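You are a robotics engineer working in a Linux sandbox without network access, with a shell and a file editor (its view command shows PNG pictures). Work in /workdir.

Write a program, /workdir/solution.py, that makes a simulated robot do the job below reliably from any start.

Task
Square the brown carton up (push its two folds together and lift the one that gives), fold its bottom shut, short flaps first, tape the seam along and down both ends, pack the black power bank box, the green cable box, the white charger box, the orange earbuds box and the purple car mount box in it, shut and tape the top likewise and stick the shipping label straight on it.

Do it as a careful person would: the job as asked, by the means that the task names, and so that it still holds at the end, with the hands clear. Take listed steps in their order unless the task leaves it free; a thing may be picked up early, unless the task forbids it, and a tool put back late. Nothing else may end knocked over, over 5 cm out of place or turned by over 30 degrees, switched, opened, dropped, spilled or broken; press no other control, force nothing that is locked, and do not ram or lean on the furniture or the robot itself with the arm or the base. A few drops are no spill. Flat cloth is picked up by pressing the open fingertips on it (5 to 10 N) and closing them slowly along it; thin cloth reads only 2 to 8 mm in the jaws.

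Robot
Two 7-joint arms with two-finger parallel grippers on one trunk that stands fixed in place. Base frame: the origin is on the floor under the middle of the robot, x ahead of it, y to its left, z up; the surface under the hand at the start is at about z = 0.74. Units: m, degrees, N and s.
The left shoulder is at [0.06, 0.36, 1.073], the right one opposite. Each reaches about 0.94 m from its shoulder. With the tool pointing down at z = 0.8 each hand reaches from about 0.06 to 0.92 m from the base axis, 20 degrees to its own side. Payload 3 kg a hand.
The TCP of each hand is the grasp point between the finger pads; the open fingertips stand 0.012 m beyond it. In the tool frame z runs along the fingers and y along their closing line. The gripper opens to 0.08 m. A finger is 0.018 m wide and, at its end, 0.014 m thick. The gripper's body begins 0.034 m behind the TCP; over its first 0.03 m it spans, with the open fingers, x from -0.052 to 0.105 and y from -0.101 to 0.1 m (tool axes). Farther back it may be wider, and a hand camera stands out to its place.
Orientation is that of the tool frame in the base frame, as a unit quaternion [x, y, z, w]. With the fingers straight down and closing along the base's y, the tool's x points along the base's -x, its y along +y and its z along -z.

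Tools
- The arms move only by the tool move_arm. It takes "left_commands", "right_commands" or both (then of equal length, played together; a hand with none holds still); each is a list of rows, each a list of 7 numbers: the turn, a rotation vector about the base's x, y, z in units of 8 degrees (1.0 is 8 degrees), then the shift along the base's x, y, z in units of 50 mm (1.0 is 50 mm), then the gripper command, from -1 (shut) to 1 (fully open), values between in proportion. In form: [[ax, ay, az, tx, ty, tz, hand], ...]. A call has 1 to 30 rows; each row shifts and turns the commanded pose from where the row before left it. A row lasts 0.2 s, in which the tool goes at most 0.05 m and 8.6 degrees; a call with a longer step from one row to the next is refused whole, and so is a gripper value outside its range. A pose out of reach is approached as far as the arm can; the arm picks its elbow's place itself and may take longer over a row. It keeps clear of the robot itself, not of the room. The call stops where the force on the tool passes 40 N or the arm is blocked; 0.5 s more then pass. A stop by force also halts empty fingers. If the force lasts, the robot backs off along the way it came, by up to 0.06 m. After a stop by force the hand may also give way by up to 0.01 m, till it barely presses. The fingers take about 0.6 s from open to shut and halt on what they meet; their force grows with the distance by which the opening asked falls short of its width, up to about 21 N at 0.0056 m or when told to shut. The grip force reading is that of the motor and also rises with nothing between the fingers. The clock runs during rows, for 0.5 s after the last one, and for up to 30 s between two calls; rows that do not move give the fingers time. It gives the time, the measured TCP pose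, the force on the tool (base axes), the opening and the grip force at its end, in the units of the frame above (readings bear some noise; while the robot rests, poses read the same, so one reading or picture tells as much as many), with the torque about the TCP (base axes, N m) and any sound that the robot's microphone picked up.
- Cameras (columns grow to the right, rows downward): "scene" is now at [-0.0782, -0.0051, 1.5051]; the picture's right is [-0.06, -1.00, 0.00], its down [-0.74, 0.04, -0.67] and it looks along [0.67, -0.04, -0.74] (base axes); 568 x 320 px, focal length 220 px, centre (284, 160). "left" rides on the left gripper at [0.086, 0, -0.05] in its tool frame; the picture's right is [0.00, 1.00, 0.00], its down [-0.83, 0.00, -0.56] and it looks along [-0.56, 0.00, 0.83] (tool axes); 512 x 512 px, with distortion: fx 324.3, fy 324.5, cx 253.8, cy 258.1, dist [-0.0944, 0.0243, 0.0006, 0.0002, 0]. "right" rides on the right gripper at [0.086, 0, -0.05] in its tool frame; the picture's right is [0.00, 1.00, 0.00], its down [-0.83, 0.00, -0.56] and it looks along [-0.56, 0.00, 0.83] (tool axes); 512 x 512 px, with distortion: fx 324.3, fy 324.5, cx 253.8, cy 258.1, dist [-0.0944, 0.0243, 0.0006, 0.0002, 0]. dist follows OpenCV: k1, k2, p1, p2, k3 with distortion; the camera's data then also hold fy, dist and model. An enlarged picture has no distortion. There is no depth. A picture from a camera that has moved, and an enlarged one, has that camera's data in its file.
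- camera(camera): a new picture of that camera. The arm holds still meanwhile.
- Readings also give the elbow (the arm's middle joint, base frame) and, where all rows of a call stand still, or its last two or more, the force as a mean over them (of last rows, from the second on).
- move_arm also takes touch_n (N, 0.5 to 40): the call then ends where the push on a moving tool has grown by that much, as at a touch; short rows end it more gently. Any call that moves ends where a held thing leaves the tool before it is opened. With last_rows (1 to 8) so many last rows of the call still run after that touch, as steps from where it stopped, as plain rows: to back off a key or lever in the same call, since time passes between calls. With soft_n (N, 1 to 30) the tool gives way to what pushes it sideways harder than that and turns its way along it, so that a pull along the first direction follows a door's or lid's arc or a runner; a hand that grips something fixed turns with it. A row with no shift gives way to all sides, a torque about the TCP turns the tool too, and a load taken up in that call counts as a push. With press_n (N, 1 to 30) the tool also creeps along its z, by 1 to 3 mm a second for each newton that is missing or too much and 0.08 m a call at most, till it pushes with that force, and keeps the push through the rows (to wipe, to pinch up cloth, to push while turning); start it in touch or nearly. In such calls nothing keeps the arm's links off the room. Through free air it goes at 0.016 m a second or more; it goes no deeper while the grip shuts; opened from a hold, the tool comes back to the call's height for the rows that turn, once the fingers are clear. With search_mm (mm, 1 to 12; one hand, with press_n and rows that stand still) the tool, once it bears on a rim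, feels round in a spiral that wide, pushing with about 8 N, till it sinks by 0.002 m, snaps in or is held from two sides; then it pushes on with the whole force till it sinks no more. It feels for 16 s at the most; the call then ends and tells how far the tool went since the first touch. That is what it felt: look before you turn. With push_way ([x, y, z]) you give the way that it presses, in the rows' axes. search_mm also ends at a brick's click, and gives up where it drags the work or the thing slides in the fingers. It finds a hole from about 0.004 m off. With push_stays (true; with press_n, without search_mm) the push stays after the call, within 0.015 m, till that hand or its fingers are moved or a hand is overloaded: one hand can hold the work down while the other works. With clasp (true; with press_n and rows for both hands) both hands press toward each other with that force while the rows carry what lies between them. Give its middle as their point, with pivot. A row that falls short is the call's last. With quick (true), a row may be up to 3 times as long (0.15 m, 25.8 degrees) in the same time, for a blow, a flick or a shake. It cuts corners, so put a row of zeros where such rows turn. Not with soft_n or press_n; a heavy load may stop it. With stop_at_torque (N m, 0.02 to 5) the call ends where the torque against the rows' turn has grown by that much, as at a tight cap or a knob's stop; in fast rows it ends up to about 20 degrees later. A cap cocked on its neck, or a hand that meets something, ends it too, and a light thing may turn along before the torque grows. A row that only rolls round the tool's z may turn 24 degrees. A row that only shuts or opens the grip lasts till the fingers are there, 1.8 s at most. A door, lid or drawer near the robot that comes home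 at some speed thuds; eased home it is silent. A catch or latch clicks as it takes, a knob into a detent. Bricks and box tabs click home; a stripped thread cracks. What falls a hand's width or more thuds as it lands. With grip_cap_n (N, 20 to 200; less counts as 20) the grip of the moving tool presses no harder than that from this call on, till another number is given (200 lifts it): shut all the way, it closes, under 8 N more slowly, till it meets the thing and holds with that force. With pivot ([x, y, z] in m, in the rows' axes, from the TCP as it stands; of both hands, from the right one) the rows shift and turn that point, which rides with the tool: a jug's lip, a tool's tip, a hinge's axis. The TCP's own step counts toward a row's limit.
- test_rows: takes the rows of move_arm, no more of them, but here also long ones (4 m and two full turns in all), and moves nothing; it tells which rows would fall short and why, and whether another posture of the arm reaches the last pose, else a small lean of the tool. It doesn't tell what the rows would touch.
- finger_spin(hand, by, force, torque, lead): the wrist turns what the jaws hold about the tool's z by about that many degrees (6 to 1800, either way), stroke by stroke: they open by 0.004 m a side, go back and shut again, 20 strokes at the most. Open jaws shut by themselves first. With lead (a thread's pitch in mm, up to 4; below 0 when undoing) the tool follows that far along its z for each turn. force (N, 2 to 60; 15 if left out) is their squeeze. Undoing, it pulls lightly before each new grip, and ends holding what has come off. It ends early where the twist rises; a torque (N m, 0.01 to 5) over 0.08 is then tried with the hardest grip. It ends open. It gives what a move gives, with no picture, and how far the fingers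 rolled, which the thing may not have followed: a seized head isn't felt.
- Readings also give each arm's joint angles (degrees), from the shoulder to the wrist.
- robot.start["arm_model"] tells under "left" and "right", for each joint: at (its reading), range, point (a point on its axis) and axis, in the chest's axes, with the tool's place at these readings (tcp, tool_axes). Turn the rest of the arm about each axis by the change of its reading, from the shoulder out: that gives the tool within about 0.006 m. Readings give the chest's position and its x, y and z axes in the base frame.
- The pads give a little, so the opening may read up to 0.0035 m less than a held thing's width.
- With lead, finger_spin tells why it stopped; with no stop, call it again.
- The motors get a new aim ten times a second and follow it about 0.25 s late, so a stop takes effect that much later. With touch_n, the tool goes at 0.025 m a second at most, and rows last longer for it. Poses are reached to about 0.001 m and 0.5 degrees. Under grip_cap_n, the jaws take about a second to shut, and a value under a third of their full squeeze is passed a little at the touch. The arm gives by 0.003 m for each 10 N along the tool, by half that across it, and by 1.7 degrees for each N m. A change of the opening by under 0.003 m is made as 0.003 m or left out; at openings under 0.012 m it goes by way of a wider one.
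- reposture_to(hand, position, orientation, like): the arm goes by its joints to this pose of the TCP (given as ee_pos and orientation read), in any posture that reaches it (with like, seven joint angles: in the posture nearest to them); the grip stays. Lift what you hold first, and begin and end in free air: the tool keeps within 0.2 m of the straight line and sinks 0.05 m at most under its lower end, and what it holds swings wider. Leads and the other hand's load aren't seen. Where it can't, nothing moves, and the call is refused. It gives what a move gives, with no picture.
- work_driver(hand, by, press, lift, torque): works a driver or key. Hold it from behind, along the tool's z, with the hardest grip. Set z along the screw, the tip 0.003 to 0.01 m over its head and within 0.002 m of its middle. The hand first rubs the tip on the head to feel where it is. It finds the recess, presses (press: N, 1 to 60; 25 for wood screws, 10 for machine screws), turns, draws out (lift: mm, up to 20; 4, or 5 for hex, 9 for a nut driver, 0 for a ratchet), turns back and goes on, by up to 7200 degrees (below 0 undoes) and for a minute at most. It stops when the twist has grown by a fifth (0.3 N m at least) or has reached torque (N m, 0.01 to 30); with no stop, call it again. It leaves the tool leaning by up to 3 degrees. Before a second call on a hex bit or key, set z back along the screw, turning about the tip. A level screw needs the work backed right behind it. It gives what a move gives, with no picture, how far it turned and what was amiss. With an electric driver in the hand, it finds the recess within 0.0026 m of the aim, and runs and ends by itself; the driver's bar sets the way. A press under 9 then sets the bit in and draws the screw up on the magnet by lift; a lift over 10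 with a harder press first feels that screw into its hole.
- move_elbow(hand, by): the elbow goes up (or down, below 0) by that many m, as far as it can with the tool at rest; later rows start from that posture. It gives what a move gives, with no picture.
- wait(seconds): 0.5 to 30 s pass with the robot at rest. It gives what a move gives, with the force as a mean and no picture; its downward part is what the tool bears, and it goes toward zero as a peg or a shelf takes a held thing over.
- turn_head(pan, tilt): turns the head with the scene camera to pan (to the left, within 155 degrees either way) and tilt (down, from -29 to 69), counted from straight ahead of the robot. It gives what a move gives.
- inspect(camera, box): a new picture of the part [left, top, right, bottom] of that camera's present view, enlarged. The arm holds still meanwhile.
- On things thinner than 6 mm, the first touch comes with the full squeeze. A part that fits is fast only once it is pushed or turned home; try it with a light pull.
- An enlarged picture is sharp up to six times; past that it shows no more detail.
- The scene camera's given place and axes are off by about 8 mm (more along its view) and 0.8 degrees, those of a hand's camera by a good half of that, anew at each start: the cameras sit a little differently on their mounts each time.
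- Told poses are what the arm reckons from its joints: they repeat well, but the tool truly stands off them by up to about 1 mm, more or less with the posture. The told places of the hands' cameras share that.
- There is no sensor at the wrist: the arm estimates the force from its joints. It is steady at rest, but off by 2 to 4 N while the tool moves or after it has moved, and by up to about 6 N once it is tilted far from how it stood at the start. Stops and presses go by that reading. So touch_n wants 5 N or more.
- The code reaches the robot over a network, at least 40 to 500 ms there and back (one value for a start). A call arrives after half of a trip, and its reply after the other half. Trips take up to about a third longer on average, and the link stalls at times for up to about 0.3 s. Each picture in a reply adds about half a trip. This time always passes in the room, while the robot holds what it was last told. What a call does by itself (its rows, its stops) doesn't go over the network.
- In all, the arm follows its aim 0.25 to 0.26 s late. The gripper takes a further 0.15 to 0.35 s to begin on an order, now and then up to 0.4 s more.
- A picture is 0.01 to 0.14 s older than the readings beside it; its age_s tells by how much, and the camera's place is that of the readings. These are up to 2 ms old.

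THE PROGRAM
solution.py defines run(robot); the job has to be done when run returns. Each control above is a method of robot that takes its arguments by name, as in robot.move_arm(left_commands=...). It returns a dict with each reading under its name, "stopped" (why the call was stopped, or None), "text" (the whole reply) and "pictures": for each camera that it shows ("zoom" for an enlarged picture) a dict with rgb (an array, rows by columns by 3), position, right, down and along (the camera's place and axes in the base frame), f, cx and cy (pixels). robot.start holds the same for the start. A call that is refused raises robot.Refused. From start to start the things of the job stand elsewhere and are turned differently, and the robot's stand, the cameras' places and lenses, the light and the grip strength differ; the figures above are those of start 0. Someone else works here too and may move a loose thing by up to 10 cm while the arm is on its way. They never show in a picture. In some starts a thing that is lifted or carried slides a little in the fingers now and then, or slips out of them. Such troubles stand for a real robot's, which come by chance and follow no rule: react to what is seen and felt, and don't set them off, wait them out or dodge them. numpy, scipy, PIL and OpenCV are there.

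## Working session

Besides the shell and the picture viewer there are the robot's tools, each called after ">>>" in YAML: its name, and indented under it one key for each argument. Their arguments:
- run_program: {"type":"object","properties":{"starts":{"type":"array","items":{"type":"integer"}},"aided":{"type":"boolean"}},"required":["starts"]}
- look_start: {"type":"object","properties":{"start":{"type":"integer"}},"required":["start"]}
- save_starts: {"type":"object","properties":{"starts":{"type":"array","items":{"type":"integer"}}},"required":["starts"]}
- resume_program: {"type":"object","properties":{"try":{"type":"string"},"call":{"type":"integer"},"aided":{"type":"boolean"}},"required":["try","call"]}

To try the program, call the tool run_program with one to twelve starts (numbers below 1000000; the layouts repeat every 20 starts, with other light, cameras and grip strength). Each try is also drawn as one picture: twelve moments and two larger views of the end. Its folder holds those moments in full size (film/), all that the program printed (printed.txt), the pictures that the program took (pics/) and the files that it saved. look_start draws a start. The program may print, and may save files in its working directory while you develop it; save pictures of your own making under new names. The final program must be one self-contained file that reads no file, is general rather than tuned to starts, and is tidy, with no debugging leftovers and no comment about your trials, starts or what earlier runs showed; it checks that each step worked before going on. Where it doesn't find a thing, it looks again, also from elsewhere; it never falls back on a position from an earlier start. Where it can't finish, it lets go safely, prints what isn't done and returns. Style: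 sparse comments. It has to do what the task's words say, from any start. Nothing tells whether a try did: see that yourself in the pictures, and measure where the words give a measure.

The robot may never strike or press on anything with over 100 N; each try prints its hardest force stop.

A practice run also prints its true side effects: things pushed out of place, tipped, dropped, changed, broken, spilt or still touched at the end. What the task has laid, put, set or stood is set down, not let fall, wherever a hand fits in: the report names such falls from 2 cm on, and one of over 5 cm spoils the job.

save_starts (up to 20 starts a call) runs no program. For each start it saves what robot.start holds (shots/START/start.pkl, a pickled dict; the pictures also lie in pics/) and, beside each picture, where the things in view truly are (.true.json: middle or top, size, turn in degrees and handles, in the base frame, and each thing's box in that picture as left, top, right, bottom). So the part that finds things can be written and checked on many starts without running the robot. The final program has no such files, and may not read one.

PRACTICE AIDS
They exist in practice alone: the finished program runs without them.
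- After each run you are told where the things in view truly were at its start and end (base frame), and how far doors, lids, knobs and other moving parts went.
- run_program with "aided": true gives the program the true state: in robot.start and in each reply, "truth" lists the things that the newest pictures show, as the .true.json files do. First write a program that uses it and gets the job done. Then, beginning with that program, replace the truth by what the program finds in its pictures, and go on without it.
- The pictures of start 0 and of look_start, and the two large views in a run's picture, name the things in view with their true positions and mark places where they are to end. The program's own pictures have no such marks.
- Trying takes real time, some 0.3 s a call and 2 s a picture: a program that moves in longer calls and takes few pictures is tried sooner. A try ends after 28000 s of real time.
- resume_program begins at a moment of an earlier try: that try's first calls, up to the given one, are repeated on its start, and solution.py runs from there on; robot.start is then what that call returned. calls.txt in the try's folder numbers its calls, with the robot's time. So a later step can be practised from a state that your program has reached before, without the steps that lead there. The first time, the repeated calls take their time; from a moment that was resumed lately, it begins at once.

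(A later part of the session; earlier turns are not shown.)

```bash
cd /workdir; ls; ls dev tmp old; wc -l dev/*.py
```

```text
dev
old
pics
runs
shots
solution.py
start0
tmp
dev:
__pycache__
aided.py
base0.py
core.py
data.py
job.py
job_old.py
lg
mont.py
orth.py
p1_core.py
p2_vision.py
p3_job.py
sheet.py
vis0.py

old:
core.py
job.py
v090

tmp:
a.png
a.py
b.py
cal.py
fake.py
kin.py
kin2.py
kin3.py
kin4.py
kin5.py
kin6.py
m.png
m2.png
o0
o1
pack.py
sheet0.png
sheet1.png
t.py
tab.py
top.txt
   237 dev/aided.py
    28 dev/base0.py
   241 dev/core.py
    42 dev/data.py
   463 dev/job.py
   106 dev/job_old.py
    19 dev/mont.py
    22 dev/orth.py
   269 dev/p1_core.py
   578 dev/p2_vision.py
   417 dev/p3_job.py
    14 dev/sheet.py
    23 dev/vis0.py
  2459 total
```

```bash
cd /workdir; cat dev/p1_core.py
```

```text
"""Squares up a flat carton, tapes its bottom, packs five boxes, tapes its top and labels it."""
from contextlib import suppress
from functools import lru_cache, partial
from itertools import combinations, product

import cv2
import numpy as np
from scipy.optimize import least_squares
from scipy.spatial.transform import Rotation

HANDS = ('left', 'right')
SIDES = (1, -1)
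X, Y, Z = np.eye(3)
inv, norm = np.linalg.inv, np.linalg.norm


class Stuck(Exception):
    """A step did not work."""


def sind(degrees):
    return np.sin(np.radians(degrees))


def cosd(degrees):
    return np.cos(np.radians(degrees))


def unit(v):
    v = np.asarray(v, float)
    return v / norm(v, axis=-1, keepdims=True)


def turn(axis, degrees):
    return Rotation.from_rotvec(unit(axis) * np.radians(degrees)).as_matrix()


def rotvec(R):
    return Rotation.from_matrix(R).as_rotvec(degrees=True)


def pose(p=(0, 0, 0), R=np.eye(3)):
    T = np.eye(4)
    T[:3, :3], T[:3, 3] = R, p
    return T


def flat(x, y, z, yaw):
    return pose([x, y, z], turn(Z, yaw))


def yaw_of(T):
    return np.degrees(np.arctan2(T[1, 0], T[0, 0]))


def aim(z, x):
    """Tool axes with the fingers along z and the camera's side toward x."""
    z = unit(z)
    x = unit(x - z * np.dot(x, z))
    return np.column_stack([x, np.cross(z, x), z])


def at(T, p):
    return np.asarray(p, float) @ T[:3, :3].T + T[:3, 3]


def shifted(T, d):
    return pose(T[:3, 3] + d, T[:3, :3])


def raised(T, z):
    return shifted(T, max(0, z - T[2, 3]) * Z)


def about(point, axis, degrees):
    R = turn(axis, degrees)
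    return pose(point - R @ point, R)


def between(A, B, t):
    R = Rotation.from_rotvec(t * rotvec(B[:3, :3] @ A[:3, :3].T), degrees=True).as_matrix()
    return pose(A[:3, 3] + t * (B[:3, 3] - A[:3, 3]), R @ A[:3, :3])


def apart(A, B):
    """Distance and angle between two poses."""
    return norm(A[:3, 3] - B[:3, 3]), norm(rotvec(A[:3, :3] @ B[:3, :3].T))


def close(A, B, distance, angle):
    return np.less(apart(A, B), (distance, angle)).all()


DOWN = aim(-Z, -X)
TIP = pose(-0.012 * Z)  # the TCP as seen from the fingertips


class Arm:
    """Kinematics of one arm."""
    REST = np.array([0, 15, 15, 120, 20, 65, -45.])
    WEIGHT = np.array([1, 0.3, 1.5, 0.2, 0.35, 0.5, 0.1])

    def __init__(self, model, chest):
        self.zero, self.range = np.array(model['at']), np.array(model['range'])
        self.points = at(chest, model['point'])
        self.axes = unit(model['axis']) @ chest[:3, :3].T
        self.tool = chest @ pose(model['tcp'], Rotation.from_matrix(np.array(model['tool_axes']).T).as_matrix())

    def chain(self, q):
        T, points, axes = np.eye(4), [], []
        for p, a, d in zip(self.points, self.axes, q - self.zero):
            points.append(at(T, p))
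            axes.append(T[:3, :3] @ a)
            T = T @ about(p, a, d)
        return T @ self.tool, np.array(points), np.array(axes)

    def solve(self, goal, seed):
        q = np.array(seed, float)
        for _ in range(60):
            T, points, axes = self.chain(q)
            miss = np.r_[goal[:3, 3] - T[:3, 3], 0.2 * np.radians(rotvec(goal[:3, :3] @ T[:3, :3].T))]
            J = np.vstack([np.cross(axes, T[:3, 3] - points).T, 0.2 * axes.T])
            free = np.linalg.svd(J)[2][-1]
            step = J.T @ np.linalg.solve(J @ J.T + 2e-4 * np.eye(6), miss)
            step += 0.5 * free * (free @ (self.WEIGHT * np.radians(self.REST - q)))
            q = np.clip(q + np.degrees(step) * min(1, 0.4 / np.abs(step).max()), *(self.range + [3, -3]).T)
            if np.abs(step).max() < 2e-3:
                break
        return q, norm(miss)

    def posture(self, goal):
        tries = [self.solve(goal, [0, 20, 20, 120, bend, 65, roll]) for bend in (10, 70) for roll in (-150, -45, 60)]
        return min(tries, key=lambda t: 1e7 * max(t[1] - 0.002, 0) + self.WEIGHT @ (t[0] - self.REST) ** 2)[0]

    def reaches(self, goal):
        return close(self.chain(self.posture(goal))[0], goal, 0.003, 1)


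class Rig:
    """Leads both hands by poses instead of rows."""

    def __init__(self, robot):
        self.robot, self.now = robot, robot.start
        chest = pose(self.now['chest position'], np.array(self.now['chest axes']).T)
        self.arms = {h: Arm(self.now['arm_model'][h], chest) for h in HANDS}
        self.cmd, self.idle, self.heard = {}, {}, ''
        self.opening = {h: 0.08 for h in HANDS}
        self.settle(*HANDS)

    def call(self, name, **arguments):
        try:
            reply = getattr(self.robot, name)(**arguments)
        except self.robot.Refused as why:
            raise Stuck(f'{name} was refused ({why})')
        if 'left_ee_pos' in reply:
            self.now = reply
        return reply

    def tcp(self, h):
        return pose(self.now[h + '_ee_pos'], Rotation.from_quat(self.now[h + '_orientation']).as_matrix())

    def joints(self, h):
        return np.array(self.now[h + '_joint angles'])

    def gap(self, h):
        return self.now[h + '_finger_gap']

    def holds(self, h, width):
        return self.opening[h] == 0 and abs(self.gap(h) - width) < 0.007

    def load(self, h):
        """The force on a hand, counted from its last rest in free air."""
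        return np.array(self.now[h + '_contact_force']) - self.idle[h]

    def settle(self, *hands):
        for h in hands:
            self.cmd[h], self.idle[h] = self.tcp(h), np.array(self.now[h + '_contact_force'])

    def move(self, left=None, right=None, speed=0.22, spin=38, grip=None, rest=0, free=False, **options):
        """Plays a pose or a list of poses for each hand; free says that they end in free air."""
        ways = {h: w if isinstance(w, list) else [w] for h, w in zip(HANDS, (left, right)) if w is not None}
        self.opening.update(grip or {})
        for h in grip or {}:
            ways.setdefault(h, [self.cmd[h]])
        rows, last = {h: [] for h in ways}, {h: self.cmd[h] for h in ways}
        for i in range(max(map(len, ways.values()))):
            goal = {h: w[min(i, len(w) - 1)] for h, w in ways.items()}
            n = int(np.ceil(max(max(d / speed, a / spin, 0.01) for d, a in (apart(goal[h], last[h]) for h in ways)) / 0.2 - 1e-6))
            for h in ways:
                step = np.r_[rotvec(goal[h][:3, :3] @ last[h][:3, :3].T) / 8, (goal[h] - last[h])[:3, 3] / 0.05]
                rows[h] += [(step / n).tolist()] * n
            last = goal
        rows = {h: [row + [self.opening[h] / 0.04 - 1] for row in rows[h] + [[0.0] * 6] * max(rest, free)] for h in ways}
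        self.heard = ''
        for k in range(0, max(map(len, rows.values())), 30):
            reply = self.call('move_arm', **{h + '_commands': rows[h][k:k + 30] for h in ways}, **options)
            self.heard += f"{reply.get('heard') or ''} "
            trouble = reply['stopped'] or next((reply[key] for key in reply if 'out of reach' in key), None)
            if trouble:
                self.cmd.update({h: self.tcp(h) for h in ways})
                raise Stuck(trouble)
        self.cmd.update(last)
        if free:
            self.settle(*ways)

    def one(self, h, way, **options):
        self.move(**{h: way}, **options)

    def pairs(self, make, *way, **options):
        self.move(*[[make(s, *w) for w in way] for s in SIDES], **options)

    def grip(self, rest=0, **openings):
        self.move(grip=openings, rest=rest)

    def swing(self, h, goal, over):
        """Poses up to a height, across while the wrist turns as its joints would, and down to the goal."""
        arm, a, b = self.arms[h], raised(self.cmd[h], over), raised(goal, over)
        q0, q1 = self.joints(h), arm.posture(goal)
        across = [pose(between(a, b, t)[:3, 3], arm.chain(q0 + t * (q1 - q0))[0][:3, :3]) for t in np.arange(1, 6) / 6]
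        return [a, *across, b, goal]

    def go(self, left=None, right=None, over=0, **options):
        self.move(*[None if T is None else self.swing(h, T, over) for h, T in zip(HANDS, (left, right))], free=True, **options)

    def repose(self, h, T, like):
        q = self.arms[h].solve(T, like)[0]
        self.call('reposture_to', hand=h, position=T[:3, 3].tolist(), like=q.tolist(),
                  orientation=Rotation.from_matrix(T[:3, :3]).as_quat().tolist())
        self.settle(h)

    def straighten(self, h, slack):
        """Brings an arm whose posture has drifted back to the plain one."""
        plain = self.arms[h].posture(self.cmd[h])
        if np.abs(self.joints(h) - plain).max() > slack:
            self.repose(h, self.cmd[h], plain)

    def park(self, *hands):
        """Takes empty hands up and out to their sides."""
        homes = {h: pose([0.42, s * 0.38, 1.13], DOWN) for h, s in zip(HANDS, SIDES) if h in hands}
        try:
            self.go(**homes, over=1.06, speed=0.24)
        except Stuck:
            for h, T in homes.items():
                self.feel(h, raised(self.cmd[h], 1.08), 20)
                self.repose(h, T, self.arms[h].posture(T))
        for h in hands:
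            self.straighten(h, 15)

    def withdraw(self, *hands):
        """Backs empty hands off whatever they touch and parks them."""
        for h in hands:
            self.feel(h, self.tcp(h) @ pose(-0.03 * Z), 20)
        self.park(*hands)

    def feel(self, h, T, force):
        """Goes slowly toward T and stops at a touch; gives how far it stayed short."""
        with suppress(Stuck):
            self.one(h, T, speed=0.06, touch_n=force)
        return apart(self.tcp(h), T)[0]

    def bear(self, h, T, way, force, most=0.009):
        """Goes to T and on along way till the hand presses with about that force."""
        self.one(h, T, speed=0.05, rest=2)
        gone = 0
        while (lack := force + self.load(h) @ way) > 2:
            if gone >= most:
                raise Stuck(f'the {h} hand finds nothing to press on')
            gone += min(lack / 2800, 0.003)
            self.one(h, shifted(T, gone * way), speed=0.03, rest=2)
```

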